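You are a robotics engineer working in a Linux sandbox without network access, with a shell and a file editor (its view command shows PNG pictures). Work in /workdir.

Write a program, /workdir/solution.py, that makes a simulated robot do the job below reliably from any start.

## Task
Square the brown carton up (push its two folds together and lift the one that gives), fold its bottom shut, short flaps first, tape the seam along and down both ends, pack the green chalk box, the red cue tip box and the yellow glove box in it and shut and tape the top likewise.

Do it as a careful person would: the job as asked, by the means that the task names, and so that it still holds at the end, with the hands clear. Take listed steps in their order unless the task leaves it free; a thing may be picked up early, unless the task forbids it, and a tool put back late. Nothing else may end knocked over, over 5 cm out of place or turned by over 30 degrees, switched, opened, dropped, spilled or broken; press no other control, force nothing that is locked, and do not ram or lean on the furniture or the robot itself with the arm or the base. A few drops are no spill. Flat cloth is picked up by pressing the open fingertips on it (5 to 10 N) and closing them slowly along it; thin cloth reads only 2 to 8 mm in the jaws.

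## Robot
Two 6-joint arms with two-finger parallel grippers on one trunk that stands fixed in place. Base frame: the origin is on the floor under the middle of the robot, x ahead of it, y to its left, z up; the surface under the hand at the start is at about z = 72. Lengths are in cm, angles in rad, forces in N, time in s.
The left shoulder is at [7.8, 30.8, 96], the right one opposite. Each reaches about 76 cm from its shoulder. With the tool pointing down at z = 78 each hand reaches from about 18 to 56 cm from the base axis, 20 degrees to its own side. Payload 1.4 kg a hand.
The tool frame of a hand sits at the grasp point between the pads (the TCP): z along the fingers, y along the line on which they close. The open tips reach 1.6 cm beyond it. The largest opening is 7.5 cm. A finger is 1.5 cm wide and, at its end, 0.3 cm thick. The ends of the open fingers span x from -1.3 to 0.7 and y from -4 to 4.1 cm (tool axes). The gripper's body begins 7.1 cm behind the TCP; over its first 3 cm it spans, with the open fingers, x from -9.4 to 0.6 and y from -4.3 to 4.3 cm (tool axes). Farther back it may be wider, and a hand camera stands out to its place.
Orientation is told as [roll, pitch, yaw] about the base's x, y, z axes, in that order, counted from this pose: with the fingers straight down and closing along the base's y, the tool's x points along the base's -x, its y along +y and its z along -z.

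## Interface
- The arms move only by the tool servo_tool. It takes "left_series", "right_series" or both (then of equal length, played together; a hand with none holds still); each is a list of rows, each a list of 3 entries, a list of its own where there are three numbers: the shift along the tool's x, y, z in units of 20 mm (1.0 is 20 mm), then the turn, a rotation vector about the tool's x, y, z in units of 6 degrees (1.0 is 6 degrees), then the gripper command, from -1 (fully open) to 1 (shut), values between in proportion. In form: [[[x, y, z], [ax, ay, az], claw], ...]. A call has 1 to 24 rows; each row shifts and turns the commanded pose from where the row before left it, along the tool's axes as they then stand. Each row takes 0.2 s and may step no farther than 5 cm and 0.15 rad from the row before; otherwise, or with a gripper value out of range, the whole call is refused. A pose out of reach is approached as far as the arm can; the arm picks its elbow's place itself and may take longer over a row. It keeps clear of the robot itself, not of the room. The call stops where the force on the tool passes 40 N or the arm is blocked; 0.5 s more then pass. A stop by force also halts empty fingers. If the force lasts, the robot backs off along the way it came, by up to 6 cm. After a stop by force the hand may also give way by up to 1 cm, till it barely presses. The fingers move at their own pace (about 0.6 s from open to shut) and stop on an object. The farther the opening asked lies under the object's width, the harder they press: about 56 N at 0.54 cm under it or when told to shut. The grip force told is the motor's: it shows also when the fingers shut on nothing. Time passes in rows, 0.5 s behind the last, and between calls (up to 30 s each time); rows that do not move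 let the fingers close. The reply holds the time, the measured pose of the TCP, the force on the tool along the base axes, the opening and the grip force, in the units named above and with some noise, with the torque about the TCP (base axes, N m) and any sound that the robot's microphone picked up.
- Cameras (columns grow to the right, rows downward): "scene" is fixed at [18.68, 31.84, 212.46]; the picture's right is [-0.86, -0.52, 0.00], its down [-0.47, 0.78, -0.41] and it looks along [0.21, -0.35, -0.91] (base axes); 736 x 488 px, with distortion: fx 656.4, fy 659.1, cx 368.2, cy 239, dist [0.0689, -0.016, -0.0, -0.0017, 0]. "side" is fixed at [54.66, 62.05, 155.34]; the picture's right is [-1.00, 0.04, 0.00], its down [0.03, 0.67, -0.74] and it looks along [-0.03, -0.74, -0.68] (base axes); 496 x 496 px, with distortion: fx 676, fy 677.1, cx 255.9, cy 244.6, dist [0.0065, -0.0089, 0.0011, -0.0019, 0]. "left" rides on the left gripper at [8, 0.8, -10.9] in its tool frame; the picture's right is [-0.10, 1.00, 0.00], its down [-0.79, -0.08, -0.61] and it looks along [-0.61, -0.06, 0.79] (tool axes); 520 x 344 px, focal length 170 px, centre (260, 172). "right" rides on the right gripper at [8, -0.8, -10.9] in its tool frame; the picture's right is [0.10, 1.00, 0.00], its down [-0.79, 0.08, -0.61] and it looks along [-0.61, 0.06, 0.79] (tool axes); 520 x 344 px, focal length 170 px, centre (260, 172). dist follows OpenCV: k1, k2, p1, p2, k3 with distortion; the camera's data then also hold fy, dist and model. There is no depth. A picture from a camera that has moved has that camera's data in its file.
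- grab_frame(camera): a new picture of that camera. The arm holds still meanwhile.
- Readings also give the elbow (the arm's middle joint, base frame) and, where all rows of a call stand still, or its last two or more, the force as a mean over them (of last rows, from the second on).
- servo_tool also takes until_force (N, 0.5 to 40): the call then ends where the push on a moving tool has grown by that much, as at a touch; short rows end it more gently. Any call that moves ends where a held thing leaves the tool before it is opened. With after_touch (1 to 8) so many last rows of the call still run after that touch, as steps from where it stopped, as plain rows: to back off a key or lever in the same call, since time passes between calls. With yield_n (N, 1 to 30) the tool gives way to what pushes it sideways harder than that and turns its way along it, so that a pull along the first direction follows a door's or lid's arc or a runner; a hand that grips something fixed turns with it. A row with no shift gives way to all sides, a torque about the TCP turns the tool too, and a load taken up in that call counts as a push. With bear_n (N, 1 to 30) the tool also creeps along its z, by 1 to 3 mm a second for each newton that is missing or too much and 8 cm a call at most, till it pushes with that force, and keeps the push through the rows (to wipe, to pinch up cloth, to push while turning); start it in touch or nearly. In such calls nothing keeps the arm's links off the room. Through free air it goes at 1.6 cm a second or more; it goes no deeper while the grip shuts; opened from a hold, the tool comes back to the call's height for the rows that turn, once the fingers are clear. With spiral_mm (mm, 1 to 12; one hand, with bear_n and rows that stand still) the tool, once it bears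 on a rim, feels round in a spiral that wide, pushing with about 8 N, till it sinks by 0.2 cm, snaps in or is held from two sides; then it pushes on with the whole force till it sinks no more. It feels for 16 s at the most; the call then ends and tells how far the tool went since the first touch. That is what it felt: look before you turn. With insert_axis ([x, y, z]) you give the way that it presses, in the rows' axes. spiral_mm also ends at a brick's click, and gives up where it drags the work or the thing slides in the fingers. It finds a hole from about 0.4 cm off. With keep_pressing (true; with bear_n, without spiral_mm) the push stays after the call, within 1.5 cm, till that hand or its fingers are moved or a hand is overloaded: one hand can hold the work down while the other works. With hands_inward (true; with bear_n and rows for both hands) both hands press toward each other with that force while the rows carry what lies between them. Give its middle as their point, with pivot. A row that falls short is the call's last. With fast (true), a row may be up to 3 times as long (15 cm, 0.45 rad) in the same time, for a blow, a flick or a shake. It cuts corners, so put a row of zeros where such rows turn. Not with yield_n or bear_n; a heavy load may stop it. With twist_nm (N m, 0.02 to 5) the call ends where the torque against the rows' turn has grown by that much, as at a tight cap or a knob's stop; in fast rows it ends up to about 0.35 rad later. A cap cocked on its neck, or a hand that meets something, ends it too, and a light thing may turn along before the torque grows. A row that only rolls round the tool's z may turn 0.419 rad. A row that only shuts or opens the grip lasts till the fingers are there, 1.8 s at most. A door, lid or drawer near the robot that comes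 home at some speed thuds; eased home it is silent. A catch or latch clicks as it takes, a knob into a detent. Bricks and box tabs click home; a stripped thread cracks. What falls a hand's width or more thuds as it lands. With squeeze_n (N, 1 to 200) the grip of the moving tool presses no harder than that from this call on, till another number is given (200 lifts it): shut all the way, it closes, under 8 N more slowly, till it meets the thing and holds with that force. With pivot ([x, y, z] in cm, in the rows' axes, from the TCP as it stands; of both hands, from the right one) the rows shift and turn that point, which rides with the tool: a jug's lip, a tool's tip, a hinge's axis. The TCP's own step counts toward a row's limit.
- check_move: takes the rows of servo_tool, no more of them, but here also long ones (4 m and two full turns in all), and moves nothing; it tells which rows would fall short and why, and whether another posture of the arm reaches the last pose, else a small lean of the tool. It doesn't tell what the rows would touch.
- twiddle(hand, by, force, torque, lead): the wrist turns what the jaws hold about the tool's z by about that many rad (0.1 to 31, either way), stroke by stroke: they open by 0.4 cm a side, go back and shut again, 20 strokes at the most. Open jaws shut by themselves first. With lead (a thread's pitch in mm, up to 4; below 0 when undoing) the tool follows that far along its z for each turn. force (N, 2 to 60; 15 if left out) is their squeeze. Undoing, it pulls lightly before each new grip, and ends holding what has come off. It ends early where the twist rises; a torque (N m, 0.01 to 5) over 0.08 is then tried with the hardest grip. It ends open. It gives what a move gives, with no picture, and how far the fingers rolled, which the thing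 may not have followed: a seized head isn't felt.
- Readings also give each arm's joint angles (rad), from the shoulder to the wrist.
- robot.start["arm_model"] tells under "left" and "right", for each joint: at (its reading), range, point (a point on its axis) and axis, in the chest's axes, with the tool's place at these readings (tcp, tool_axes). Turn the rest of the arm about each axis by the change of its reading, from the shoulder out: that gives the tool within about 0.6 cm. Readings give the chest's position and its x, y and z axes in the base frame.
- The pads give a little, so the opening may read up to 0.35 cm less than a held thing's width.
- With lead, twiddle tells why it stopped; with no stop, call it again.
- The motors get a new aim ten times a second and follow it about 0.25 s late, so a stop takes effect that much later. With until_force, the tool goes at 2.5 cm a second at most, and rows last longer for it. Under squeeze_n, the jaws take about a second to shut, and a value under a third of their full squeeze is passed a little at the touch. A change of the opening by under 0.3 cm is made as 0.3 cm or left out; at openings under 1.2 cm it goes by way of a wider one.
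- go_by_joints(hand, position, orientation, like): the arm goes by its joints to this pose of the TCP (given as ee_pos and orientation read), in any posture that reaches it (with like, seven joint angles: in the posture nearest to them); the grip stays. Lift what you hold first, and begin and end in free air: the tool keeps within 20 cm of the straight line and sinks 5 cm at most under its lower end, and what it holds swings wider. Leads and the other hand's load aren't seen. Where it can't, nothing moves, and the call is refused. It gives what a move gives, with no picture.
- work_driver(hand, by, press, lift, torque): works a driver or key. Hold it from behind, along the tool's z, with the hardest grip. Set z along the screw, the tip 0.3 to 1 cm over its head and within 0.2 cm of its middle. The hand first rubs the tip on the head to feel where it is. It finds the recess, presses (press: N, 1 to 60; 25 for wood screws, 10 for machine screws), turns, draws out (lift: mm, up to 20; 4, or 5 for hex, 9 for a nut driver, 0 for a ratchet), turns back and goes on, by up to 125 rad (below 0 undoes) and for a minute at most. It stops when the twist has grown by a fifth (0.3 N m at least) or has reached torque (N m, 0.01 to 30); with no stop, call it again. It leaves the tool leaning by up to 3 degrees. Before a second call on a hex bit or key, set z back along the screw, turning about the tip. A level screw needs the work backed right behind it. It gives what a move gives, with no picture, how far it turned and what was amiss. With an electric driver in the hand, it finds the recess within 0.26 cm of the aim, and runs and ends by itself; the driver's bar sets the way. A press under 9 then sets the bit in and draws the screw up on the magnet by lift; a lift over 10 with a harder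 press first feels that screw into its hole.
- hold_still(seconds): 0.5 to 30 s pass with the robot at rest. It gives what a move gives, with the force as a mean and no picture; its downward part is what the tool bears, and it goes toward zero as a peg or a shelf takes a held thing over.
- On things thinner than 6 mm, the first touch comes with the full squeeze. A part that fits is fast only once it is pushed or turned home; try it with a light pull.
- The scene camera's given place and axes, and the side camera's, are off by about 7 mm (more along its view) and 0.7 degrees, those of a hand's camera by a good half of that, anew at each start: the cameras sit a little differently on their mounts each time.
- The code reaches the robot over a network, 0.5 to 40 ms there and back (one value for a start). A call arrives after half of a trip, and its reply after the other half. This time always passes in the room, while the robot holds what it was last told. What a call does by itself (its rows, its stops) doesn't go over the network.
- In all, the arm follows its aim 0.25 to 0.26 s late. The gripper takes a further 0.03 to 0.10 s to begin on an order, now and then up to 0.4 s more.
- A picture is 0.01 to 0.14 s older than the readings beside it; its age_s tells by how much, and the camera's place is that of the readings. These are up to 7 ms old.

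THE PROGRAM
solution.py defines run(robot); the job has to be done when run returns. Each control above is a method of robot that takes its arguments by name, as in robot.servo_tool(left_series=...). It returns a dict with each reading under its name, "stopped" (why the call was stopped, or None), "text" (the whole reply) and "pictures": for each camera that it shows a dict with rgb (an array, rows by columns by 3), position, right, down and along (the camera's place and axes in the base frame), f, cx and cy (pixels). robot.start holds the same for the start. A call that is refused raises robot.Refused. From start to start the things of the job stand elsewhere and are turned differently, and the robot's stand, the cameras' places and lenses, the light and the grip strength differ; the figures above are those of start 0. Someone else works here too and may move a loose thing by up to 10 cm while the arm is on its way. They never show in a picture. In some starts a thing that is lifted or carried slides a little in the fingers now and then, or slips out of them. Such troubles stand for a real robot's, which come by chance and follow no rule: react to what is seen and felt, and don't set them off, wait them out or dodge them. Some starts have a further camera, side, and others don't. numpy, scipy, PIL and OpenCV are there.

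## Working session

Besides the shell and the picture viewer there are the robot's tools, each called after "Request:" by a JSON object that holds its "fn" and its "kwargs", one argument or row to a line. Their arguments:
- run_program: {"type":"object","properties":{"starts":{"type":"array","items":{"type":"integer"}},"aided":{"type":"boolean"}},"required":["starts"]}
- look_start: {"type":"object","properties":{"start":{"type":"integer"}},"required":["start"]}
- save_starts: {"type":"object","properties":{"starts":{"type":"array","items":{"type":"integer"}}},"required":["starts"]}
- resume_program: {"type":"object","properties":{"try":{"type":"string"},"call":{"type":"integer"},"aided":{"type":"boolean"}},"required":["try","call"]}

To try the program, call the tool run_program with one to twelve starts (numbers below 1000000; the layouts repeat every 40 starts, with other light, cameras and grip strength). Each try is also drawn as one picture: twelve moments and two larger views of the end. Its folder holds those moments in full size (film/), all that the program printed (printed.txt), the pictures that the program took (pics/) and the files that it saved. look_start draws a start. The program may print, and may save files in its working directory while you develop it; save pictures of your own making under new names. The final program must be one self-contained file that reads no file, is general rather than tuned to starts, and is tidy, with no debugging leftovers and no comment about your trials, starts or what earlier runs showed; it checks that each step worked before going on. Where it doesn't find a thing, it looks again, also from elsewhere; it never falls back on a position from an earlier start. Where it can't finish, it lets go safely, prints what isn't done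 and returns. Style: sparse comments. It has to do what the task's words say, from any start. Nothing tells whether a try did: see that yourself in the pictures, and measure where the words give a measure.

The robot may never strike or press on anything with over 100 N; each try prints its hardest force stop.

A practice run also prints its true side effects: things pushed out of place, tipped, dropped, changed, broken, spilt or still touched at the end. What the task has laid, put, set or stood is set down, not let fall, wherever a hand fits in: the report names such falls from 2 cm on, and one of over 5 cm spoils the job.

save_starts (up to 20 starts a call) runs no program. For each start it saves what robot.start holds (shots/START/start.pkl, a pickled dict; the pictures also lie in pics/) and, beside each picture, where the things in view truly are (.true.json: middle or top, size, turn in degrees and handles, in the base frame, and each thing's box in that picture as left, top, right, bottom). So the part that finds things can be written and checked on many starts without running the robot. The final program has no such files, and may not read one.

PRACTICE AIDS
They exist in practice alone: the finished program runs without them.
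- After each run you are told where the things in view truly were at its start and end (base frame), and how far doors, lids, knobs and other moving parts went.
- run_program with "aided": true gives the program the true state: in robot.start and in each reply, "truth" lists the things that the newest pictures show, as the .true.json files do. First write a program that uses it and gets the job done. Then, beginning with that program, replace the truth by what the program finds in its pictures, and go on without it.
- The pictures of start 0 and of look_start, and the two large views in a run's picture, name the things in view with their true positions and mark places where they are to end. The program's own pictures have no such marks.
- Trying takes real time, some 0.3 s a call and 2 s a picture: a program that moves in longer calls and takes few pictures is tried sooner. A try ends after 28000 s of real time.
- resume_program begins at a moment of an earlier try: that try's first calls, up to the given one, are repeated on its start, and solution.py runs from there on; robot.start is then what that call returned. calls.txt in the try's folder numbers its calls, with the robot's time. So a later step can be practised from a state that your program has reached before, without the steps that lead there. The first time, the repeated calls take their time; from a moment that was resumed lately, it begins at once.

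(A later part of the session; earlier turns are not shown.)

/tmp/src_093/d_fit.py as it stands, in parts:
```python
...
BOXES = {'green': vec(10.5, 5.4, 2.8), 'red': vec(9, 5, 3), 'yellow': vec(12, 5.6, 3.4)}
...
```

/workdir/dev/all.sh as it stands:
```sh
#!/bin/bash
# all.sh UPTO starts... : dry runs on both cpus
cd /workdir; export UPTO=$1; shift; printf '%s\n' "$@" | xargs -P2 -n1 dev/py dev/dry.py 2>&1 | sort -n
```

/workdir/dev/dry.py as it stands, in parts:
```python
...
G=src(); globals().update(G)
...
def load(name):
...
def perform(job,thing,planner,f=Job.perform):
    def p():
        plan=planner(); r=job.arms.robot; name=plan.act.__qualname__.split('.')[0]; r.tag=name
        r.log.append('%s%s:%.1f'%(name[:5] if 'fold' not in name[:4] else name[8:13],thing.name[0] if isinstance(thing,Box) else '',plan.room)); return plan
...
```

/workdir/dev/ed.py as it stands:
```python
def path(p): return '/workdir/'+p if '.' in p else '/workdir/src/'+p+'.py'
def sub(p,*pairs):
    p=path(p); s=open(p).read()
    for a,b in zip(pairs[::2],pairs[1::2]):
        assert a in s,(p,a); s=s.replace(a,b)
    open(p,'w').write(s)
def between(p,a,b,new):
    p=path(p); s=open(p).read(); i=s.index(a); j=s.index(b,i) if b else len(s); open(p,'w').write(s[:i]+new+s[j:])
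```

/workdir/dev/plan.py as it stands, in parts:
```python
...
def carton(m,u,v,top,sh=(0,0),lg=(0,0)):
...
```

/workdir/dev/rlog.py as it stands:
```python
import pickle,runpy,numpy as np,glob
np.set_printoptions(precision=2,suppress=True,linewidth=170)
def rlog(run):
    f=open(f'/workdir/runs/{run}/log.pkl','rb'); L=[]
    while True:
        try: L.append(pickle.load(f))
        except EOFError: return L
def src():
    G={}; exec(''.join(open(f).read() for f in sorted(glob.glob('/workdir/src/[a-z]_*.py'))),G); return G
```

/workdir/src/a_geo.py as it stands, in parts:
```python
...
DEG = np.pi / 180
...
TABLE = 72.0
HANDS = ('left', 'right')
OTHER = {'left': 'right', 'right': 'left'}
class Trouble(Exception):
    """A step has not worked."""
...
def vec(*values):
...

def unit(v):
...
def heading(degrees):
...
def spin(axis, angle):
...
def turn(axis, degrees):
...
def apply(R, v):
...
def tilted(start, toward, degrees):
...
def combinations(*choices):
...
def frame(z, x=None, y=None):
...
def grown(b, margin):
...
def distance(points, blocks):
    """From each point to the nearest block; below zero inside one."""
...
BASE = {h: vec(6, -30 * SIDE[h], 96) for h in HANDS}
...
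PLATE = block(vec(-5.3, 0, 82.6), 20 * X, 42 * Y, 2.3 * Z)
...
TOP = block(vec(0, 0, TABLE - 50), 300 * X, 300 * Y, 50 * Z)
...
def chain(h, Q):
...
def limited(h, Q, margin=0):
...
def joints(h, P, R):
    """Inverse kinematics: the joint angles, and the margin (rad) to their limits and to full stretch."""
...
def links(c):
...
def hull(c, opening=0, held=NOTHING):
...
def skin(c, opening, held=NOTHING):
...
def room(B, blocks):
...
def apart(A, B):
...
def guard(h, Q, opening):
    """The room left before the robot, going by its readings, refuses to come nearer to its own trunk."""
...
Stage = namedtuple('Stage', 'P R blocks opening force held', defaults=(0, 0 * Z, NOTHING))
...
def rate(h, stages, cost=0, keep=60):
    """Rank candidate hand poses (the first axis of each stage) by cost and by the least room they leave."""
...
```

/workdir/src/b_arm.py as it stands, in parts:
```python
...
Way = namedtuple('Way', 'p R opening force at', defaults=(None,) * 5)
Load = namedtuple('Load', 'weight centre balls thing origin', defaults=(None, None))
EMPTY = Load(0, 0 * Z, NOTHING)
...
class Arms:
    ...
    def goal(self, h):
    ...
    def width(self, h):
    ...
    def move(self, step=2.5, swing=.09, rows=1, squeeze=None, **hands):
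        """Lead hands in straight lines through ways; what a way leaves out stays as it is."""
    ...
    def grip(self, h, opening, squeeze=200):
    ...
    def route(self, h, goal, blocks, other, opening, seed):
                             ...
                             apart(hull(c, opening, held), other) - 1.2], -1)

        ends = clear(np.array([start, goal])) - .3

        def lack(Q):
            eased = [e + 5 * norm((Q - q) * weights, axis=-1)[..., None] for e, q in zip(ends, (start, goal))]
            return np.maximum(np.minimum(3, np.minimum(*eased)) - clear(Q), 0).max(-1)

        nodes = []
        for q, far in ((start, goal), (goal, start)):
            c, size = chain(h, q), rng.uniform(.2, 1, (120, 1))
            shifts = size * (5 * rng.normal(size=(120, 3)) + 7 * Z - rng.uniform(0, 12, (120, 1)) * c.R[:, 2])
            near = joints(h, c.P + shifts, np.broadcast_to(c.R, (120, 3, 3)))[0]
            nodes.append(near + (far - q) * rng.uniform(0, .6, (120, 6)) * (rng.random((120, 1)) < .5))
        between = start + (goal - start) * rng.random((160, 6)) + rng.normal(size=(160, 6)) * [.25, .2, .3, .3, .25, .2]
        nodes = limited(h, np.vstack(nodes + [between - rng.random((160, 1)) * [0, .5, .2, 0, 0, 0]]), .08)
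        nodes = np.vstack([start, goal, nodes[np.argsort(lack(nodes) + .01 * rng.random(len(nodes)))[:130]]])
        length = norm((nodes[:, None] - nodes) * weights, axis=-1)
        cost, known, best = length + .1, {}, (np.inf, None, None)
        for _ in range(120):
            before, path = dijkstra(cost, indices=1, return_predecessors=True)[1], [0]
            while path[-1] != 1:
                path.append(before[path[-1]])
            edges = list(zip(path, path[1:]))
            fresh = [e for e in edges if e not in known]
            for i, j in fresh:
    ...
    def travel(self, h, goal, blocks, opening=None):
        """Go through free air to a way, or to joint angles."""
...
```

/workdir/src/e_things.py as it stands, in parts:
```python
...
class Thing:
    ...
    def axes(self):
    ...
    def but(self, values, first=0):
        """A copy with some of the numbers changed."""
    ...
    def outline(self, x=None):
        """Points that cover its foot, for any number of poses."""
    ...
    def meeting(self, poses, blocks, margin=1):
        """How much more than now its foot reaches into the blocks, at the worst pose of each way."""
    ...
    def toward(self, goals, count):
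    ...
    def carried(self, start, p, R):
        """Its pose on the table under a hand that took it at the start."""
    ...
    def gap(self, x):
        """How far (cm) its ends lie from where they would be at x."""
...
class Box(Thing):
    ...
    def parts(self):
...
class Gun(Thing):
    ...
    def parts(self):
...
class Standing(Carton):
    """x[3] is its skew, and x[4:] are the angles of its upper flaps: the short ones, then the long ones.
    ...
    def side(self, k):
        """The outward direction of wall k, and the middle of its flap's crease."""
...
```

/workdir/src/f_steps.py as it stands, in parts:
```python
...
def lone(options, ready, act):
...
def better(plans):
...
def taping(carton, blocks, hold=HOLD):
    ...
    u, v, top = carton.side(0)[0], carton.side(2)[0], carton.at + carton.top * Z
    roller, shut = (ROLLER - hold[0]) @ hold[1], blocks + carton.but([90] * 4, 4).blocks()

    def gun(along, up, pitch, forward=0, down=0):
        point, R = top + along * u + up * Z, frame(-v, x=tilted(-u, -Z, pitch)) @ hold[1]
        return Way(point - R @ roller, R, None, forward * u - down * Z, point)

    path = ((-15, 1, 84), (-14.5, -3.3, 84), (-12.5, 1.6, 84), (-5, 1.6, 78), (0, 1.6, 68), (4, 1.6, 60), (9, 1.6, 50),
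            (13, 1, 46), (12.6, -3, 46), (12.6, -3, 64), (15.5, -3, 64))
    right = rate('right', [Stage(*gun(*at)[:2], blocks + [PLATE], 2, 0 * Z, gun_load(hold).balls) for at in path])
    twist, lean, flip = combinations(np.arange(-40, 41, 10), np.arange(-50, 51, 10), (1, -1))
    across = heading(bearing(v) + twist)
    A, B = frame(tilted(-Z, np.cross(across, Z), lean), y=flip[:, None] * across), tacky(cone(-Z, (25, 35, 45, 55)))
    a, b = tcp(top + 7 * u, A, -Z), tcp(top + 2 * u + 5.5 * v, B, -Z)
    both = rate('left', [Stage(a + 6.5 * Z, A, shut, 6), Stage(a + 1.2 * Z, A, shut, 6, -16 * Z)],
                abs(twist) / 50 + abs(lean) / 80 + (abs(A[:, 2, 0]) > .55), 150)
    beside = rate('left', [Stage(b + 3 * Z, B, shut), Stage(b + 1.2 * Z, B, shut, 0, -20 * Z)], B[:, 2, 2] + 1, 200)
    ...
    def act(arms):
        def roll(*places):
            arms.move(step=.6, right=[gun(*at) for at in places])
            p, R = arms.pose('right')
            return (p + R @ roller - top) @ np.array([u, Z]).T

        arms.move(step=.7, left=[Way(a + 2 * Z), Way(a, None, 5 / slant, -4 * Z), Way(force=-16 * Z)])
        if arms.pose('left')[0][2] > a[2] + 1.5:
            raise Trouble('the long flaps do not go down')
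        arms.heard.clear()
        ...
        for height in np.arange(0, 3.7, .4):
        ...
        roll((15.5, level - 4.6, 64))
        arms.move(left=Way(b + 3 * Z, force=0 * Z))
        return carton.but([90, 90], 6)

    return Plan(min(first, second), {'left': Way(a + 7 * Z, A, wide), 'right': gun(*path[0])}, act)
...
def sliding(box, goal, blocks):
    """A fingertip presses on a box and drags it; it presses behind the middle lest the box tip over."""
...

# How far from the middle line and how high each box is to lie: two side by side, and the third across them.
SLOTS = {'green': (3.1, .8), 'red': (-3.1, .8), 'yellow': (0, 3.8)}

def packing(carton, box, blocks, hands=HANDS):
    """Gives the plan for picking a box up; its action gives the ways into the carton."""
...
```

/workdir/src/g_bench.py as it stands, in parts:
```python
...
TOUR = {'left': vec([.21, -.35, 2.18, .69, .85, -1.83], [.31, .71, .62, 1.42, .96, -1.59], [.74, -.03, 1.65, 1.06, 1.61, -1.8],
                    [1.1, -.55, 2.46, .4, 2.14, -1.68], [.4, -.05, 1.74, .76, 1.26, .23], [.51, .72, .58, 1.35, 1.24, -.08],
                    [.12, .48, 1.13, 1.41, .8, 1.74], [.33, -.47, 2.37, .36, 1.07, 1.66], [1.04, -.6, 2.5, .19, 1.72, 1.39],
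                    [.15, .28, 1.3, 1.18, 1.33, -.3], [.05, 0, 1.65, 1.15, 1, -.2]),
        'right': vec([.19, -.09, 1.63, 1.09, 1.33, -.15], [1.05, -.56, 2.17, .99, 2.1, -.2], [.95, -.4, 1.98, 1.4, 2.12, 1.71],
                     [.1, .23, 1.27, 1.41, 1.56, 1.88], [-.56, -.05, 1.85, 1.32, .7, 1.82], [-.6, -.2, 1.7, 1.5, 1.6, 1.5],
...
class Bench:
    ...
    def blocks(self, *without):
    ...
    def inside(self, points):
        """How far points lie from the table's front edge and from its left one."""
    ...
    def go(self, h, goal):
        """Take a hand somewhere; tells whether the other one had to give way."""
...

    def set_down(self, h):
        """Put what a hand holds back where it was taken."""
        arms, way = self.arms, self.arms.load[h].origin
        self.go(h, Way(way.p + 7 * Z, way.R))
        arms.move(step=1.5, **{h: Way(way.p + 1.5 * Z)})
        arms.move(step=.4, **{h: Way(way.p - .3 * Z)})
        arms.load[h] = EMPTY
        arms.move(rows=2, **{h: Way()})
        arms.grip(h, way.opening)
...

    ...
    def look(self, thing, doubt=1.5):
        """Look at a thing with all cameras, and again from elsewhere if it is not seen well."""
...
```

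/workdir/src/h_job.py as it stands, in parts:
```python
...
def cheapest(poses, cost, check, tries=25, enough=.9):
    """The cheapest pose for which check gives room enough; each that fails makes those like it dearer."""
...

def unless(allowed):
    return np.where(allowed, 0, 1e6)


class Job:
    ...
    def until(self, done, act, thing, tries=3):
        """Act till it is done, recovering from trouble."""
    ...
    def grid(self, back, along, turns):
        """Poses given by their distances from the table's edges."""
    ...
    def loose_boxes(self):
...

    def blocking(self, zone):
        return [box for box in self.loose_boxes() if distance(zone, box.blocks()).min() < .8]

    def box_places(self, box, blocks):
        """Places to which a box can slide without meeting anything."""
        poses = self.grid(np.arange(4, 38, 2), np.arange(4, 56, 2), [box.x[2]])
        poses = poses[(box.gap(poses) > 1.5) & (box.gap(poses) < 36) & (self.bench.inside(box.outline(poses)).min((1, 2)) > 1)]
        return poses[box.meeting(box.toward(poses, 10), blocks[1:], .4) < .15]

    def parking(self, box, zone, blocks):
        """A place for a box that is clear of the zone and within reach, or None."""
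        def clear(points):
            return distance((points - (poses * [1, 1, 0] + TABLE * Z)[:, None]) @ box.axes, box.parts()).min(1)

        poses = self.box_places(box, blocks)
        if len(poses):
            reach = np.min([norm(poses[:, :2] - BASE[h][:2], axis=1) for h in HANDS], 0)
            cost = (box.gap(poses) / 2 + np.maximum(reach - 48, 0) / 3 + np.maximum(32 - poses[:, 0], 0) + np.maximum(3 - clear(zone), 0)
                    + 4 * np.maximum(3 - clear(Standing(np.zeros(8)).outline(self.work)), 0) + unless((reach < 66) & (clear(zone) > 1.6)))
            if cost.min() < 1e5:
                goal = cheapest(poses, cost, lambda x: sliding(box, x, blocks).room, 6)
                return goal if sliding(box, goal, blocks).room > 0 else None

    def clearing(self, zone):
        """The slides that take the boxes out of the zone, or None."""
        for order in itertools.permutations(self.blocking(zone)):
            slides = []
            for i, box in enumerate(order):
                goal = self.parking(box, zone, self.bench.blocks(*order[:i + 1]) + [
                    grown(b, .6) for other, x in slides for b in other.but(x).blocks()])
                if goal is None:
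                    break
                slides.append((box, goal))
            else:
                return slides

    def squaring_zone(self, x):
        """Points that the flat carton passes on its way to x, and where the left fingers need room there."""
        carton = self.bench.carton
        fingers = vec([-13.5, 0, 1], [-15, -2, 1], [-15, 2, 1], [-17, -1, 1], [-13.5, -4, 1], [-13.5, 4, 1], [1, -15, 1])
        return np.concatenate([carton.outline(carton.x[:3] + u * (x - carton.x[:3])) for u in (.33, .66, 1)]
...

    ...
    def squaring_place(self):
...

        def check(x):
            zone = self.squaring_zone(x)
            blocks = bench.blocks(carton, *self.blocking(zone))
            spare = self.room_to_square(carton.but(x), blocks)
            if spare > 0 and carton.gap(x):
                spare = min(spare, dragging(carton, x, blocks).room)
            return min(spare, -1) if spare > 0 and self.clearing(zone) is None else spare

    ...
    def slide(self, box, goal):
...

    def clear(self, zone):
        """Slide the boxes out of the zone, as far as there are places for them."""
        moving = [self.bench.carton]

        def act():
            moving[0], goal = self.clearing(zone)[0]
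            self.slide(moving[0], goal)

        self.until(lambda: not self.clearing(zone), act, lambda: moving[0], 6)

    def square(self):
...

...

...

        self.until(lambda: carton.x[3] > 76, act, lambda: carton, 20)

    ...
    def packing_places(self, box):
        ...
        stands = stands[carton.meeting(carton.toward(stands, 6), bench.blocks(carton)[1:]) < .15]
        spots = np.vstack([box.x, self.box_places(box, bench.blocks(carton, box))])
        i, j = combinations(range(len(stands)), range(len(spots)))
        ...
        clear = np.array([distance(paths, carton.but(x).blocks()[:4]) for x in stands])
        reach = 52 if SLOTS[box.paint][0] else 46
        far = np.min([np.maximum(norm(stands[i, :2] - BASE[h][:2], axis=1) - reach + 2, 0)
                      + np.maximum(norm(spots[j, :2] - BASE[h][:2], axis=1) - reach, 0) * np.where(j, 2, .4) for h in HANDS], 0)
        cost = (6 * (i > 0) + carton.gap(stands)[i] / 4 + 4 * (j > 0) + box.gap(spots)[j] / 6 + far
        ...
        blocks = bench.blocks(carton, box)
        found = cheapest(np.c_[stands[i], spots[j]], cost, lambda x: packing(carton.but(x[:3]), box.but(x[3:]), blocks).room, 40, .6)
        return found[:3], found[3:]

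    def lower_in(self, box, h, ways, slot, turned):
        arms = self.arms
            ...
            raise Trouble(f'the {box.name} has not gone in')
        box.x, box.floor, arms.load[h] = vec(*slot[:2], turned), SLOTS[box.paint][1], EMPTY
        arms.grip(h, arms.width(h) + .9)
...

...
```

```bash
cd /workdir && cat > /tmp/t7.py <<'EOF'
from dry import *
for n in sys.argv[1:]:
    job=load(n+'_first'); a=job.arms; b=job.bench
    def clear(h,Q,other):
        c=chain(h,Q); held=a.load[h].balls; body=np.concatenate([skin(c,a.width(h),held),links(c)],-2)
        return np.stack([room(body,b.blocks()),guard(h,Q,a.width(h))+1,room(body,[PLATE])+1,apart(hull(c,a.width(h),held),other)-1.2],-1)
    print(n,b.carton.x[:3],'gun',b.gun.x)
    for h in HANDS:
        w=a.load[h].origin; goal=joints(h,w.p+7*Z,w.R)[0] if w else TOUR[h][-1]; o=a.hull(OTHER[h])
        print(' ',h,a.aim[h],'start',clear(h,a.aim[h],o),'goal',clear(h,goal,o))
        for seed in range(2):
            route,lack=a.route(h,goal,b.blocks(),o,a.width(h),seed); pts=np.vstack([a.aim[h],route]); Q=np.vstack([np.linspace(p,q,30) for p,q in zip(pts,pts[1:])]); C=clear(h,Q,o)
            print('     lack %.1f'%lack,len(route),C.min(0),C.argmin(0))
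EOF
dev/py /tmp/t7.py 2 11 13 16 0
```

```text
2 [ 42.61   3.07 145.  ] gun [ 30.95 -30.65 -75.  ]
  left [ 0.05  0.    1.65  1.15  1.   -0.2 ] start [12.61 15.69 19.5   4.26] goal [12.61 15.69 19.5   4.26]
     lack 0.0 1 [12.61 15.69 19.5   4.26] [0 0 0 0]
     lack 0.0 1 [12.61 15.69 19.5   4.26] [0 0 0 0]
  right [ 1.35  0.14  1.83 -0.04  2.09 -0.29] start [-0.75 10.04 13.42  4.26] goal [ 1.49  3.3   5.68 25.4 ]
     lack 3.1 2 [-1.96  3.3   5.68  4.26] [34 59 59  0]
     lack 3.5 2 [-3.82  3.3   5.68  4.26] [ 6 59 59  0]
11 [ 41.56  -9.28 140.  ] gun [ 35.85 -46.85 -87.  ]
  left [ 0.05  0.    1.65  1.15  1.   -0.2 ] start [19.1  15.69 19.5  14.17] goal [19.1  15.69 19.5  14.17]
     lack 0.0 1 [19.1  15.69 19.5  14.17] [0 0 0 0]
     lack 0.0 1 [19.1  15.69 19.5  14.17] [0 0 0 0]
  right [ 1.3  -0.23  2.19 -0.01  2.12 -0.28] start [-0.75 11.02 13.21 14.17] goal [ 3.08 11.9  14.25 40.66]
     lack 4.5 3 [-3.9  11.01 13.21 14.17] [34  5  0  0]
     lack 3.7 3 [-3.51  9.84 11.3  14.17] [36 29 29  0]
13 [ 38.72   0.93 145.  ] gun [  25.05  -38.81 -102.37]
  left [ 0.05  0.    1.65  1.15  1.   -0.2 ] start [13.28 15.69 19.5   8.21] goal [13.28 15.69 19.5   8.21]
     lack 0.0 1 [13.28 15.69 19.5   8.21] [0 0 0 0]
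     lack 0.0 1 [13.28 15.69 19.5   8.21] [0 0 0 0]
  right [ 1.45  0.04  1.94 -0.02  2.18 -0.25] start [-0.75  6.82  9.62  8.21] goal [ 1.62  5.22  3.68 32.28]
     lack 4.1 3 [-3.3   5.22  3.68  8.21] [32 89 89  0]
     lack 3.9 2 [-3.45  5.22  3.68  8.21] [ 6 59 59  0]
16 [ 42.16 -19.44 145.1 ] gun [ 32.22 -45.96 -70.  ]
  left [ 0.05  0.    1.65  1.15  1.   -0.2 ] start [25.21 15.69 19.5  24.86] goal [25.21 15.69 19.5  24.86]
     lack 0.0 1 [25.21 15.69 19.5  24.86] [0 0 0 0]
     lack 0.0 1 [25.21 15.69 19.5  24.86] [0 0 0 0]
  right [ 1.07 -0.76  2.47  0.18  1.82 -0.4 ] start [-0.75  8.78 12.96 24.86] goal [ 4.27  3.13  5.49 43.3 ]
     lack 3.8 3 [-3.76  3.13  5.49 24.86] [35 89 89  0]
     lack 3.3 3 [-3.69  3.13  5.49 24.86] [35 89 89  0]
0 [ 36.41 -16.79 125.  ] gun [  33.31  -57.75 -101.  ]
  left [ 0.05  0.    1.65  1.15  1.   -0.2 ] start [24.7  15.69 19.5  16.98] goal [24.7  15.69 19.5  16.98]
     lack 0.0 1 [24.7  15.69 19.5  16.98] [0 0 0 0]
     lack 0.0 1 [24.7  15.69 19.5  16.98] [0 0 0 0]
  right [ 1.39 -0.26  2.18  0.16  2.44 -0.08] start [-0.75  9.42 11.1  16.98] goal [ 1.39 13.44 15.83 50.02]
     lack 4.1 3 [-3.67  8.69 10.89 16.98] [32 29 29  0]
     lack 3.4 4 [-3.35  9.3  11.1  16.14] [34 29  0 35]
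```

```bash
cd /workdir && cat > /tmp/e5.py <<'EOF'
from ed import *
between('b_arm',"        cost, known, best = length + .1, {}, (np.inf, None, None)","    def travel(",'''        lacks, checked, best = 0 * length, set(), (np.inf, None, None)
        for attempt in range(120):
            if attempt == 1:
                u = np.linspace(0, 1, 12)[1:, None, None, None] ** 2
                lacks[:2] = np.maximum(lacks[:2], lack(nodes[:2, None] * (1 - u) + nodes * u).max(0))
                lacks[:, :2] = lacks[:2].T
            before, path = dijkstra(length + .1 + 4 * lacks, indices=1, return_predecessors=True)[1], [0]
            while path[-1] != 1:
                path.append(before[path[-1]])
            edges = list(zip(path, path[1:]))
            fresh = set(edges) - checked
            for i, j in fresh:
                lacks[i, j] = lacks[j, i] = lack(np.linspace(nodes[i], nodes[j], int(length[i, j] * 16) + 3)).max()
            checked |= fresh
            total = sum(length[e] + .1 + 4 * lacks[e] for e in edges)
            if total < best[0]:
                best = total, nodes[path[1:]], max(lacks[e] for e in edges)
            if not fresh or total < length[0, 1] + .2:
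                break
        return best[1:]

''')
EOF
dev/py /tmp/e5.py; time dev/py /tmp/t7.py 2 11 13 16 0 | grep -v left | grep -v "lack 0.0 1"; dev/py dev/lay.py 5_1 14_1 17_1 38_1 30_fail 15_fail 1_fail 21_fail
```

```text
2 [ 42.61   3.07 145.  ] gun [ 30.95 -30.65 -75.  ]
  right [ 1.35  0.14  1.83 -0.04  2.09 -0.29] start [-0.75 10.04 13.42  4.26] goal [ 1.49  3.3   5.68 25.4 ]
     lack 3.4 3 [-3.05  3.3   5.68  4.26] [40 89 89  0]
     lack 3.6 3 [-3.33  3.3   5.68  4.26] [35 89 89  0]
11 [ 41.56  -9.28 140.  ] gun [ 35.85 -46.85 -87.  ]
  right [ 1.3  -0.23  2.19 -0.01  2.12 -0.28] start [-0.75 11.02 13.21 14.17] goal [ 3.08 11.9  14.25 40.66]
     lack 4.4 3 [-3.34 10.98 13.08 14.17] [35 20 27  0]
     lack 1.8 4 [-1.74 10.82 13.21 14.12] [33 29  0  8]
13 [ 38.72   0.93 145.  ] gun [  25.05  -38.81 -102.37]
  right [ 1.45  0.04  1.94 -0.02  2.18 -0.25] start [-0.75  6.82  9.62  8.21] goal [ 1.62  5.22  3.68 32.28]
     lack 4.1 3 [-3.3   5.22  3.68  8.21] [32 89 89  0]
     lack 3.9 3 [-3.85  5.22  3.68  8.21] [35 89 89  0]
16 [ 42.16 -19.44 145.1 ] gun [ 32.22 -45.96 -70.  ]
  right [ 1.07 -0.76  2.47  0.18  1.82 -0.4 ] start [-0.75  8.78 12.96 24.86] goal [ 4.27  3.13  5.49 43.3 ]
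     lack 3.7 3 [-2.58  3.13  5.49 24.86] [37 89 89  0]
     lack 2.8 3 [-2.52  3.13  5.49 24.86] [32 89 89  0]
0 [ 36.41 -16.79 125.  ] gun [  33.31  -57.75 -101.  ]
  right [ 1.39 -0.26  2.18  0.16  2.44 -0.08] start [-0.75  9.42 11.1  16.98] goal [ 1.39 13.44 15.83 50.02]
     lack 3.2 3 [-0.75  9.42 11.1  16.37] [ 0  0  0 34]
     lack 1.1 4 [-1.08  9.3  11.1  15.64] [36 29  0 43]
real	0m6.141s
user	0m5.702s
sys	0m0.428s
```

View /workdir/v/a.png

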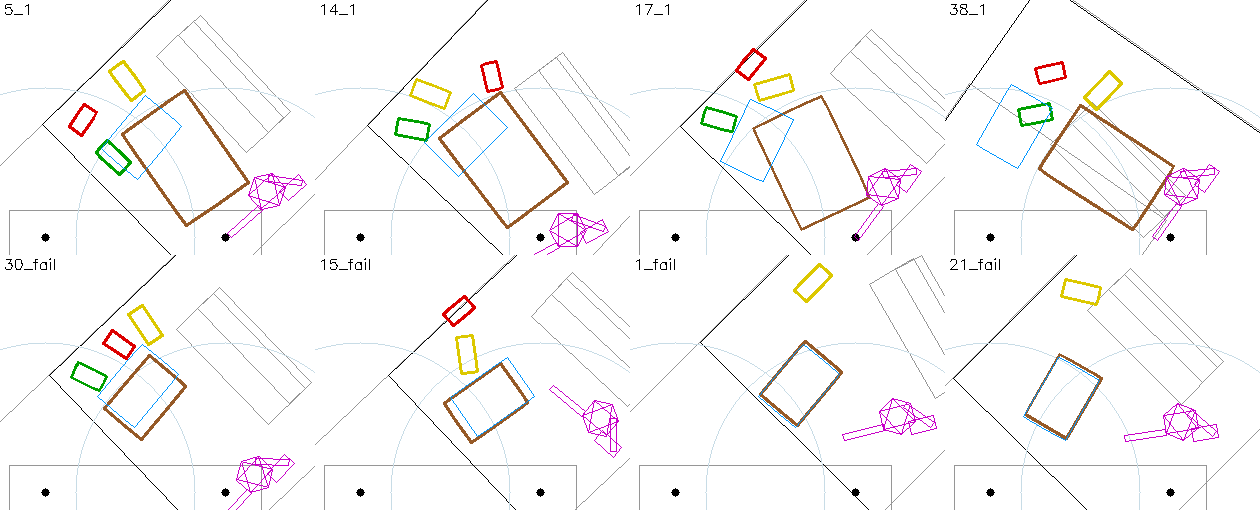

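```bash
cd /workdir && cat > /tmp/t8.py <<'EOF'
from dry import *
for n in sys.argv[1:]:
    job=load(n+'_first'); a=job.arms; b=job.bench; h='right'; p,R=a.goal(h); u=b.carton.side(0)[0]
    print(n,b.carton.x,p)
    for s in [k*Z for k in (0,3,6,9,12)]+[k*u+k*Z for k in (3,6)]:
        Q,m=joints(h,p+s,R); c=chain(h,Q); S=skin(c,2,a.load[h].balls); d=distance(S[:,:3],b.blocks())-S[:,3]
        print(s,'margin %.2f'%m,'room %.1f'%d.min(),d.argmin(),S[d.argmin()],'links %.1f'%room(links(c),b.blocks()))
EOF
dev/py /tmp/t8.py 2 16
```

```text
2 [ 42.61   3.07 145.     0.    92.    92.    90.    90.  ] [ 25.77  15.71 106.58]
[0. 0. 0.] margin 0.29 room -0.7 39 [30.74 11.5  92.83  4.  ] links 24.3
[0. 0. 3.] margin 0.29 room 0.3 38 [29.97 12.04 90.7   3.1 ] links 24.3
[0. 0. 6.] margin 0.29 room 1.4 38 [29.97 12.04 93.7   3.1 ] links 24.3
[0. 0. 9.] margin 0.29 room 3.8 38 [29.97 12.04 96.7   3.1 ] links 24.3
[ 0.  0. 12.] margin 0.29 room 6.5 38 [29.97 12.04 99.7   3.1 ] links 24.3
[-2.46  1.72  3.  ] margin 0.22 room 3.3 38 [27.51 13.76 90.7   3.1 ] links 24.3
[-4.91  3.44  6.  ] margin 0.15 room 6.8 38 [25.05 15.48 93.7   3.1 ] links 24.2
16 [ 42.16 -19.44 145.1    0.    92.    92.    90.    90.  ] [ 25.3   -6.83 106.58]
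[0. 0. 0.] margin 0.57 room -0.7 39 [ 30.28 -11.04  92.83   4.  ] links 23.1
[0. 0. 3.] margin 0.57 room 0.3 38 [ 29.5  -10.49  90.7    3.1 ] links 23.3
[0. 0. 6.] margin 0.57 room 1.4 38 [ 29.5  -10.49  93.7    3.1 ] links 23.6
[0. 0. 9.] margin 0.57 room 3.8 38 [ 29.5  -10.49  96.7    3.1 ] links 24.1
[ 0.  0. 12.] margin 0.57 room 6.5 38 [ 29.5  -10.49  99.7    3.1 ] links 24.5
[-2.46  1.72  3.  ] margin 0.39 room 3.3 38 [27.04 -8.78 90.7   3.1 ] links 23.7
[-4.92  3.43  6.  ] margin 0.23 room 6.8 38 [24.58 -7.06 93.7   3.1 ] links 24.6
```

```bash
cd /workdir && cat > /tmp/e6.py <<'EOF'
from ed import *
sub('b_arm',"shifts = size * (5 * rng.normal(size=(120, 3)) + 7 * Z - rng.uniform(0, 12, (120, 1)) * c.R[:, 2])",
"shifts = size * (5 * rng.normal(size=(120, 3)) + rng.uniform([0, -12], [26, 0], (120, 2)) @ [Z, c.R[:, 2]])")
EOF
dev/py /tmp/e6.py; time dev/py /tmp/t7.py 2 11 13 16 0 9 24 25 27 29 34 39 | grep -v left | grep -v "lack 0.0 1" | grep lack | cut -c1-16 | xargs
```

```text
lack 1.8 3 lack 3.4 4 lack 1.8 3 lack 3.2 3 lack 2.5 3 lack 3.6 3 lack 1.6 3 lack 2.3 4 lack 0.5 4 lack 1.2 3 lack 4.7 3 lack 3.6 3 lack 2.3 3 lack 3.6 3 lack 2.7 3 lack 3.6 4 lack 0.8 4 lack 0.0 3 lack 3.2 3 lack 3.8 3 lack 2.6 4 lack 4.1 3 lack 3.4 3 lack 3.4 3
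real	0m14.026s
user	0m13.284s
sys	0m0.719s
```

```bash
cd /workdir && cat > /tmp/t9.py <<'EOF'
from dry import *
for n in sys.argv[1:]:
    job=load(n+'_first'); a=job.arms; b=job.bench; h='right'; p,R=a.goal(h); w=a.load[h].origin; other=a.hull('left')
    def clear(Q):
        c=chain(h,Q); held=a.load[h].balls; body=np.concatenate([skin(c,a.width(h),held),links(c)],-2)
        return np.stack([room(body,b.blocks()),guard(h,Q,a.width(h))+1,room(body,[PLATE])+1,apart(hull(c,a.width(h),held),other)-1.2],-1)
    N=[a.aim[h],joints(h,p+15*Z,R)[0],joints(h,w.p+30*Z,w.R)[0],joints(h,w.p+7*Z,w.R)[0]]
    print(np.array(N))
    for x,y in zip(N,N[1:]): print(clear(np.linspace(x,y,12)).T[[0,3]].round(1))
EOF
dev/py /tmp/t9.py 2 24
```

```text
[[ 1.35  0.14  1.83 -0.04  2.09 -0.29]
 [ 1.35  0.23  1.11  0.59  2.09 -0.29]
 [ 0.76 -0.05  1.73  1.64  1.88 -1.04]
 [ 0.76  0.26  2.39  0.66  1.88 -1.04]]
[[-0.7  0.4  0.6  0.9  1.5  2.5  3.5  4.7  5.9  7.   8.2  9.4]
 [ 4.3  3.7  3.4  3.4  3.2  3.   3.1  2.8  2.8  3.   3.5  4. ]]
[[ 9.4  7.1  5.9  6.   8.5 11.5 14.2 15.7 16.6 16.6 17.7 18.9]
 [ 4.   6.2  8.   9.8 10.4 12.3 15.2 18.4 19.5 20.8 22.5 24.5]]
[[18.9 17.6 15.7 14.1 12.7 11.5 10.4  9.   7.1  5.2  3.3  1.5]
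 [24.5 23.6 22.9 22.2 21.7 21.3 21.3 21.6 22.2 23.1 24.2 25.4]]
[[ 1.39 -0.05  2.02 -0.01  2.21 -0.24]
 [ 1.39  0.03  1.33  0.6   2.21 -0.24]
 [ 0.44 -0.16  1.82  1.51  1.92 -1.47]
 [ 0.44  0.17  2.51  0.5   1.92 -1.47]]
[[-0.7  0.4  0.6  0.9  1.6  2.5  3.6  4.7  5.9  7.   8.2  9.4]
 [10.3  9.8  9.4  9.1  9.   9.   9.   9.1  9.   9.2  9.5  9.9]]
[[ 9.4  7.9  7.5  7.7  9.4 12.2 14.6 15.7 14.6 13.2 12.8 12.5]
 [ 9.9 11.7 13.  14.2 15.5 18.  21.2 23.6 25.2 27.2 29.6 32.2]]
[[12.5 11.2 10.1  9.   8.1  7.3  6.5  5.9  5.5  5.2  4.4  4. ]
 [32.2 31.5 31.1 30.9 30.6 30.4 30.3 30.4 30.8 31.3 32.  32.9]]
```

```bash
cd /workdir && cat > /tmp/e7.py <<'EOF'
from ed import *
between('b_arm',"        nodes = []\n","        length = norm(",'''        plain, drawn = [start, goal], []
        for q, far in ((start, goal), (goal, start)):
            c = chain(h, q)
            shifts = np.vstack([vec([8, 0], [16, 0], [24, 0], [2, -6], [6, -11]) @ [Z, c.R[:, 2]], rng.uniform(.2, 1, (120, 1)) * (
                5 * rng.normal(size=(120, 3)) + rng.uniform([0, -12], [20, 0], (120, 2)) @ [Z, c.R[:, 2]])])
            near = joints(h, c.P + shifts, np.broadcast_to(c.R, (125, 3, 3)))[0]
            plain.append(limited(h, near[:5], .02))
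            drawn.append(near[5:] + (far - q) * rng.uniform(0, .6, (120, 6)) * (rng.random((120, 1)) < .5))
        between = start + (goal - start) * rng.random((160, 6)) + rng.normal(size=(160, 6)) * [.25, .2, .3, .3, .25, .2]
        drawn = limited(h, np.vstack(drawn + [between - rng.random((160, 1)) * [0, .5, .2, 0, 0, 0]]), .08)
        nodes = np.vstack(plain + [drawn[np.argsort(lack(drawn) + .01 * rng.random(len(drawn)))[:100]]])
''')
sub('b_arm','''                lacks[:, :2] = lacks[:2].T
''','''                lacks[:, :2] = lacks[:2].T
            if attempt == 12:
                i, j = np.triu_indices(len(nodes))
                lacks[i, j] = lacks[j, i] = np.maximum(lacks[i, j], lack((nodes[i] + nodes[j]) / 2))
''')
EOF
dev/py /tmp/e7.py; time dev/py /tmp/t7.py 2 11 13 16 0 9 24 25 27 29 34 39 | grep -v left | grep -v "lack 0.0 1" | grep lack | cut -c1-16 | xargs
```

```text
lack 0.0 4 lack 1.9 3 lack 0.0 4 lack 2.3 4 lack 0.0 4 lack 1.8 3 lack 0.7 4 lack 1.5 3 lack 0.0 4 lack 0.0 3 lack 2.3 4 lack 2.7 3 lack 0.0 4 lack 1.0 3 lack 0.0 4 lack 2.6 4 lack 0.0 4 lack 0.0 3 lack 0.0 4 lack 2.2 4 lack 0.0 4 lack 0.0 4 lack 0.0 4 lack 1.7 4
real	0m22.220s
user	0m18.792s
sys	0m3.318s
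```

```bash
cd /workdir && cat > /tmp/e8.py <<'EOF'
from ed import *
sub('b_arm',"[:100]]])","[:40 + 35 * seed]]])")
sub('f_steps',"        arms.move(left=Way(b + 3 * Z, force=0 * Z))\n","        arms.move(left=Way(b + 3 * Z, force=0 * Z))\n        arms.move(step=1.5, right=gun(16.5, 7, 64))\n",
"(12.6, -3, 64), (15.5, -3, 64))","(12.6, -3, 64), (15.5, -3, 64), (16.5, 7, 64))")
EOF
dev/py /tmp/e8.py; time dev/py /tmp/t7.py 2 11 13 16 0 9 24 25 27 29 34 39 | grep -v left | grep -v "lack 0.0 1" | grep lack | cut -c1-16 | xargs; cat > /tmp/t10.py <<'EOF'
from dry import *
# reach of press-drag toward the base, by distance and bearing from the left base
for name,Rs in (('tacky',None),):
  for r in (62,66,68,70,72,74,76):
    out=[]
    for ang in (-35,-20):
        box=Box('yellow'); d=heading(ang); box.x=vec(*(BASE['left']+r*d)[:2],ang+60)
        p=sliding(box,np.r_[(box.at-12*d)[:2],0],[TOP]); w=next(iter(p.ready.values()))
        out.append('%s room %.1f lean %.0f gx %.2f gy %.2f'%(*p.ready,p.room,np.arccos(-w.R[2,2])/DEG,w.R[2,0],w.R[2,1]))
    print(r,out)
print(BOXES)
for n in range(40):
    st,T=util.load(n)
    print(n,[ '%s%.0f'%(k[0],min(norm(vec(*v['centre'][:2])-BASE[h][:2]) for h in HANDS)) for k,v in T.items() if k.endswith(('chalk box','tip box','glove box')) and min(norm(vec(*v['centre'][:2])-BASE[h][:2]) for h in HANDS)>62],end='; ')
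EOF
dev/py /tmp/t10.py
```

```text
lack 0.0 4 lack 1.1 4 lack 0.0 4 lack 0.0 4 lack 0.0 4 lack 1.7 3 lack 0.0 4 lack 0.0 4 lack 0.0 3 lack 0.0 3 lack 1.4 4 lack 1.6 3 lack 0.0 4 lack 1.0 3 lack 0.0 4 lack 1.6 4 lack 0.0 5 lack 0.0 3 lack 0.0 4 lack 1.2 4 lack 0.0 3 lack 0.0 4 lack 0.0 4 lack 2.5 3
62 ['right room 3.0 lean 20 gx -0.24 gy -0.24', 'left room 3.0 lean 35 gx 0.09 gy -0.57']
66 ['right room 3.0 lean 20 gx 0.17 gy -0.30', 'left room 2.8 lean 45 gx -0.33 gy 0.62']
68 ['right room 2.6 lean 20 gx -0.09 gy -0.33', 'left room 3.0 lean 45 gx -0.09 gy 0.70']
70 ['right room 3.0 lean 35 gx -0.21 gy 0.53', 'left room 3.0 lean 55 gx -0.21 gy -0.79']
72 ['right room 3.0 lean 35 gx -0.09 gy -0.57', 'left room 2.8 lean 65 gx 0.15 gy -0.89']
74 ['right room 2.7 lean 35 gx 0.17 gy -0.55', 'left room 1.8 lean 65 gx 0.13 gy -0.90']
76 ['right room 2.6 lean 35 gx -0.27 gy 0.51', 'left room -0.6 lean 65 gx 0.13 gy -0.90']
{'green': array([10.5,  5.4,  2.8]), 'red': array([9., 5., 3.]), 'yellow': array([12. ,  5.6,  3.4])}
0 ['y68']; 1 ['r64', 'y71']; 2 ['y69']; 3 ['y63']; 4 ['y67']; 5 []; 6 []; 7 ['y67']; 8 ['y64']; 9 []; 10 ['y68']; 11 ['y66']; 12 ['y64']; 13 ['r65']; 14 []; 15 ['r66']; 16 []; 17 ['r63']; 18 ['y69']; 19 ['y63']; 20 ['y64']; 21 ['y73']; 22 ['y69']; 23 ['y71']; 24 ['y72']; 25 ['y64']; 26 []; 27 []; 28 ['y63']; 29 ['y71']; 30 []; 31 []; 32 ['y68']; 33 ['y68']; 34 ['y63']; 35 ['r66']; 36 ['y66']; 37 ['y69']; 38 []; 39 ['y72']; 
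real	0m13.593s
user	0m12.329s
sys	0m1.221s
```

```bash
cd /workdir && cat > /tmp/e9.py <<'EOF'
from ed import *
between('f_steps',"# How far from the middle line","SLOTS =",'''def grasps(box, flip, lean, offset):
    """Poses of a hand that takes a box by its long sides."""
    along = flip[:, None] * box.axes[:, 0]
    return box.at + (box.height - .2) * Z + offset[:, None] * along, frame(tilted(-Z, along, lean), x=along)


def picking(options, h, box, p, R, then):
    """The plan for picking a box up; its action tells the hand and what is to follow."""
    def act(arms):
        arms.move(step=1.2, **{h: Way(p)})
        arms.grip(h, 0, 15)
        if not 2.3 < arms.width(h) < 6.3:
            raise Trouble(f'the fingers have not closed on the {box.name}')
        spine = (box.at + box.height / 2 * Z - p + np.outer((-1, 0, 1), box.axes[:, 0]) * (box.size[0] / 2 - 2)) @ R
        arms.load[h] = Load(1.5, spine[1], np.c_[spine, [3.1] * 3], box, Way(p, R, 7.5))
        arms.move(step=1.5, **{h: Way(p + 6 * Z)})
        return h, *then

    return lone(options, {h: Way(p + 5 * Z, R, 7.5)}, act)


def lifting(box, goal, blocks):
    """A hand takes a box up so that it can set it down at the goal."""
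    flip, turned, lean, offset = combinations((1, -1), (0, 180), np.arange(-40, 41, 10), (-2, 0, 2))
    (grasp, G), Q, plans = grasps(box, flip, lean, offset), turn(Z, goal[2] + turned - box.x[2]), []
    P, R = vec(*goal[:2], TABLE) + apply(Q, grasp - box.at), Q @ G
    for h in HANDS:
        options = rate(h, [Stage(p + up * Z, r, blocks, 7.5) for p, r in ((grasp, G), (P, R)) for up in (0, 7)],
                       abs(lean) / 30 + abs(offset) / 8, 1)
        i = options.index[0]
        plans.append(picking(options, h, box, grasp[i], G[i], [Way(P[i], R[i], 7.5)]))
    return better(plans)


# How far from the middle line and how high each box is to lie: two side by side, and the third across them.
''')
between('f_steps','def packing(',None,'''def packing(carton, box, blocks):
    """A hand takes a box up so that it can lower it into the carton."""
    u, v, (aside, floor), plans = carton.side(0)[0], carton.side(2)[0], SLOTS[box.paint], []
    choices = (((-40, -30, -20, -10, 0, 10), (-2.5, 0, 2.5), (-2.4, -1.2, 0, 1.2, 2.4), (0, .5, 1)) if aside
               else ((-5, 0, 10), (2.9, 3.5), (0,), (0, 1)))
    flip, way, lean, offset, along, slant = combinations((1, -1), (1, -1), *choices)
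    b, down = way[:, None] * (u if aside else v), tilted(-Z, np.sign(aside) * v, 10 if aside else 0)
    (grasp, G), R = grasps(box, flip, lean, offset), frame(tilted(down, b, lean), x=b)
    centre = apply(np.swapaxes(G, 1, 2), box.at + box.height / 2 * Z - grasp)
    slot = carton.at + aside * v + along[:, None] * u + (floor + box.height / 2 + (.9 if aside else .5)) * Z + .3 * b * (not aside)
    rise = down / down[2] - (slant * np.tan(lean * DEG))[:, None] * b
    heights = np.linspace(0, 19 - floor, 6)
    P = [slot + k * rise - apply(R, centre) for k in heights]
    corners = np.stack([slot + k * rise + end * box.size[0] / 2 * b for k in heights[:-1] for end in (1, -1)], 1)
    cost = (abs(lean) / 30 + abs(offset) / 8 + abs(along) / 5
            + 30 * np.maximum((1 if aside else .4) - distance(corners, carton.blocks()[:8]).min(1), 0))
    walls = blocks + carton.blocks()[:8]
    for h in HANDS:
        options = rate(h, [Stage(grasp + up * Z, G, walls, 7.5) for up in (5, 0)]
                       + [Stage(p, R, walls, box.size[1]) for p in P], cost, 1)
        i = options.index[0]
        plans.append(picking(options, h, box, grasp[i], G[i], [[Way(p[i], R[i]) for p in P[::-1]]]))
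    return better(plans)
''')
between('g_bench','    def set_down(','        self.go(h, Way(way.p + 7','''    def set_down(self, h, way=None):
        """Set down what a hand holds, by default where it was taken."""
        arms, load = self.arms, self.arms.load[h]
        way = way or load.origin
''')
sub('g_bench',"        arms.load[h] = EMPTY\n","        arms.load[h], load.thing.x = EMPTY, load.thing.carried(load.origin, *way[:2])\n")
between('h_job','    def blocking(self','    def squaring_zone','''    def blocking(self, zone):
        return [box for box in self.loose_boxes() if distance(zone, box.blocks()).min() < .8]

    def slides(self, box, blocks):
        """Places to which a box can slide without meeting anything."""
        poses = self.grid(np.arange(4, 38, 2), np.arange(4, 56, 2), [box.x[2]])
        poses = poses[(box.gap(poses) > 1.5) & (box.gap(poses) < 36) & (self.bench.inside(box.outline(poses)).min((1, 2)) > 1)]
        return poses[box.meeting(box.toward(poses, 10), blocks[1:], .4) < .15]

    def lifts(self, box, blocks):
        """Free places to which a box could be lifted."""
        poses = self.grid(np.arange(4, 38, 2.5), np.arange(4, 100, 2.5), box.x[2] + vec(1, 45, 90, -45))
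        poses = poses[(reach(poses) < 54) & (reach(box.x) < 60) & (self.bench.inside(box.outline(poses)).min((1, 2)) > .5)]
        return poses[distance(box.outline(poses), blocks[1:]).min(1) > 1]

    def room_to_fetch(self, box):
        """The room for drawing a box nearer once the carton stands open."""
        goal = box.x + 6 * unit((self.work - box.x) * [1, 1, 0])
        return sliding(box, goal, self.bench.fixed + Standing([*self.work, 0, 0, 0, 0, 0], True).blocks()).room

    def parking(self, box, zone, blocks):
        """A place for a box that is clear of the zone and within reach, or None."""
        def clear(points):
            return distance((points - (poses * [1, 1, 0] + TABLE * Z)[:, None]) @ spin(2, poses[:, 2] * DEG), box.parts()).min(1)

        def check(x):
            spare = (sliding if x[2] == box.x[2] else lifting)(box, x, blocks).room
            return min(spare, self.room_to_fetch(box.but(x))) if spare > 0 and reach(x) > 56 else spare

        poses = np.vstack([self.slides(box, blocks), self.lifts(box, blocks)])
        poses = poses[(clear(zone) > 1.6) & (reach(poses) < 66)]
        if len(poses):
            cost = (norm(poses[:, :2] - box.x[:2], axis=1) / 3 + 6 * (poses[:, 2] != box.x[2]) + np.maximum(reach(poses) - 48, 0) / 3
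                    + np.maximum(30 - poses[:, 0], 0) + np.maximum(24 - norm(poses[:, :2] - self.home.x[:2] - [8, 0], axis=1), 0)
                    + np.maximum(3 - clear(zone), 0) + 4 * np.maximum(3 - clear(Standing(np.zeros(8)).outline(self.work)), 0))
            goal = cheapest(poses, cost, check, 10)
            return goal if check(goal) > 0 else None

    def clearing(self, zone, boxes=None):
        """The moves that take the boxes out of the zone, or None."""
        for order in itertools.permutations(self.blocking(zone) if boxes is None else boxes):
            moves = []
            for i, box in enumerate(order):
                goal = self.parking(box, zone, self.bench.blocks(*order[:i + 1]) + [
                    grown(b, .6) for other, x in moves for b in other.but(x).blocks()])
                if goal is None:
                    break
                moves.append((box, goal))
            else:
                return moves

''')
sub('h_job','''def unless(allowed):''','''def reach(poses):
    return np.min([norm(poses[..., :2] - BASE[h][:2], axis=-1) for h in HANDS], 0)


def unless(allowed):''',
'''            moving[0], goal = self.clearing(zone)[0]
            self.slide(moving[0], goal)

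        self.until(lambda: not self.clearing(zone), act, lambda: moving[0], 6)
''','''            box, goal = moves[0]
            if goal[2] == box.x[2]:
                return self.slide(box, goal)
            self.bench.set_down(*self.perform(box, lambda: lifting(box, goal, self.bench.blocks(box))))
            self.bench.look(box)

        self.until(done, act, lambda: moves[0][0], 6)
''',
'''        """Slide the boxes out of the zone, as far as there are places for them."""
        moving = [self.bench.carton]
''','''        """Take the boxes out of the zone and draw far ones nearer, as far as there are places for them."""
        moves = []

        def done():
            far = [box for box in self.loose_boxes() if fetch and self.room_to_fetch(box) < .5]
            moves[:] = self.clearing(zone, far if fetch else self.blocking(zone)) or []
            return not moves
''',
'def clear(self, zone):','def clear(self, zone, fetch=False):',
'''        self.until(lambda: carton.x[3] > 76, act''','''        self.clear(self.squaring_zone(carton.x[:3]), True)
        self.until(lambda: carton.x[3] > 76, act''',
"self.box_places(box, bench.blocks(carton, box))","self.slides(box, bench.blocks(carton, box))",
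"        reach = 52 if SLOTS","        most = 52 if SLOTS","axis=1) - reach + 2, 0)","axis=1) - most + 2, 0)","axis=1) - reach, 0)","axis=1) - most, 0)",
'''        found = cheapest(np.c_[stands[i], spots[j]], cost, lambda x: packing(carton.but(x[:3]), box.but(x[3:]), blocks).room, 40, .6)
''','''
        def check(x):
            spare = packing(carton.but(x[:3]), box.but(x[3:]), blocks).room
            return min(max(spare, spare / 10 - 1), 2 * sliding(box, x[3:], blocks + carton.but(x[:3]).blocks()).room) if box.gap(x[3:]) else spare

        found = cheapest(np.c_[stands[i], spots[j]], cost, check, 40, .6)
''',
"def lower_in(self, box, h, ways, slot, turned):","def lower_in(self, box, h, ways):",
"box.x, box.floor, arms.load[h] = vec(*slot[:2], turned), SLOTS[box.paint][1], EMPTY","box.floor, arms.load[h] = SLOTS[box.paint][1], EMPTY")
sub('dev/dry.py',"name=plan.act.__qualname__.split('.')[0]; r.tag=name","name=plan.act.__qualname__.split('.')[0]; name='packing' if name=='picking' and job.bench.carton.__dict__.get('upright') else name; r.tag=name")
EOF
dev/py /tmp/e9.py; time V=1 dev/all.sh 99 5 14 17 28 30 15 1 21 | cut -c1-330
```

```text
1 FAIL 8 packing the yellow box: the arms have no room for it t552 pics93 cpu22 f:2.3 stand:1.3 short:2.2 long:2.8 long:2.7 nudgi:3.0 takin:2.3 tapin:1.8 turni:3.0 packig:0.8 slidir:2.8 packir:1.9 slidiy:-5.1 !no_room_for_it slidiy:-5.1 !no_room_for_it slidiy:-5.1 !no_room_for_it 
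5 FAIL 1 squaring the carton up: it does not get there t116 pics36 cpu20 pickig:3.0 pickig:3.0 pickig:3.0 pickig:3.0 pickig:3.0 slidig:3.0 
14 FAIL 1 squaring the carton up: the arms have no room for it t89 pics18 cpu99 dragg:3.0 squar:-0.4 overf:-5.7 !no_room_for_it overf:-5.7 !no_room_for_it overf:-5.7 !no_room_for_it 
15 ok t903 pics153 cpu85  squar:0.3 overf:1.3 stand:1.5 short:3.0 long:2.7 long:2.6 nudgi:2.7 takin:0.5 tapin:0.7 turni:2.7 packig:0.7 slidir:3.0 packir:1.9 packiy:0.5 short:3.0 long:2.5 long:2.6 takin:0.5 tapin:0.8 nudgi:2.6 {'packing lguard': -0.4}
17 FAIL 2 standing it up: it does not get there t336 pics78 cpu44 slidig:3.0 slidir:3.0 pickiy:1.6 dragg:3.0 squar:0.8 overf:2.3 slidiy:2.6 stand:1.2 shift:2.6 shift:2.7 shift:2.7 shift:2.7 shift:2.7 
21 ok t900 pics153 cpu44 ong:2.6 long:2.6 nudgi:2.3 takin:1.9 tapin:0.1 turni:3.0 packig:0.6 slidir:2.6 packir:0.7 shift:3.0 slidiy:1.5 slidiy:2.5 packiy:0.5 shift:3.0 short:1.7 long:2.6 long:2.4 takin:1.9 tapin:0.1 nudgi:2.0 
28 ok t925 pics159 cpu53 short:2.7 long:2.6 long:2.7 nudgi:1.7 takin:1.9 tapin:0.8 turni:2.9 packig:0.7 shift:3.0 slidir:1.2 packir:0.7 slidiy:3.0 packiy:0.5 shift:3.0 short:3.0 long:2.7 long:2.7 takin:1.9 tapin:0.8 nudgi:2.6 {'squaring rguard': -0.2}
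30 ok t1029 pics189 cpu66 auli:2.4 nudgi:2.0 takin:1.1 tapin:1.1 turni:3.0 shift:3.0 packig:0.9 packir:1.4 slidiy:3.0 packiy:0.5 shift:3.0 short:3.0 long:2.6 long:2.7 takin:1.1 tapin:1.3 nudgi:2.5 nudgi:1.6 nudgi:0.8 hauli:2.4 
real	3m52.718s
user	6m39.744s
sys	0m26.918s
```

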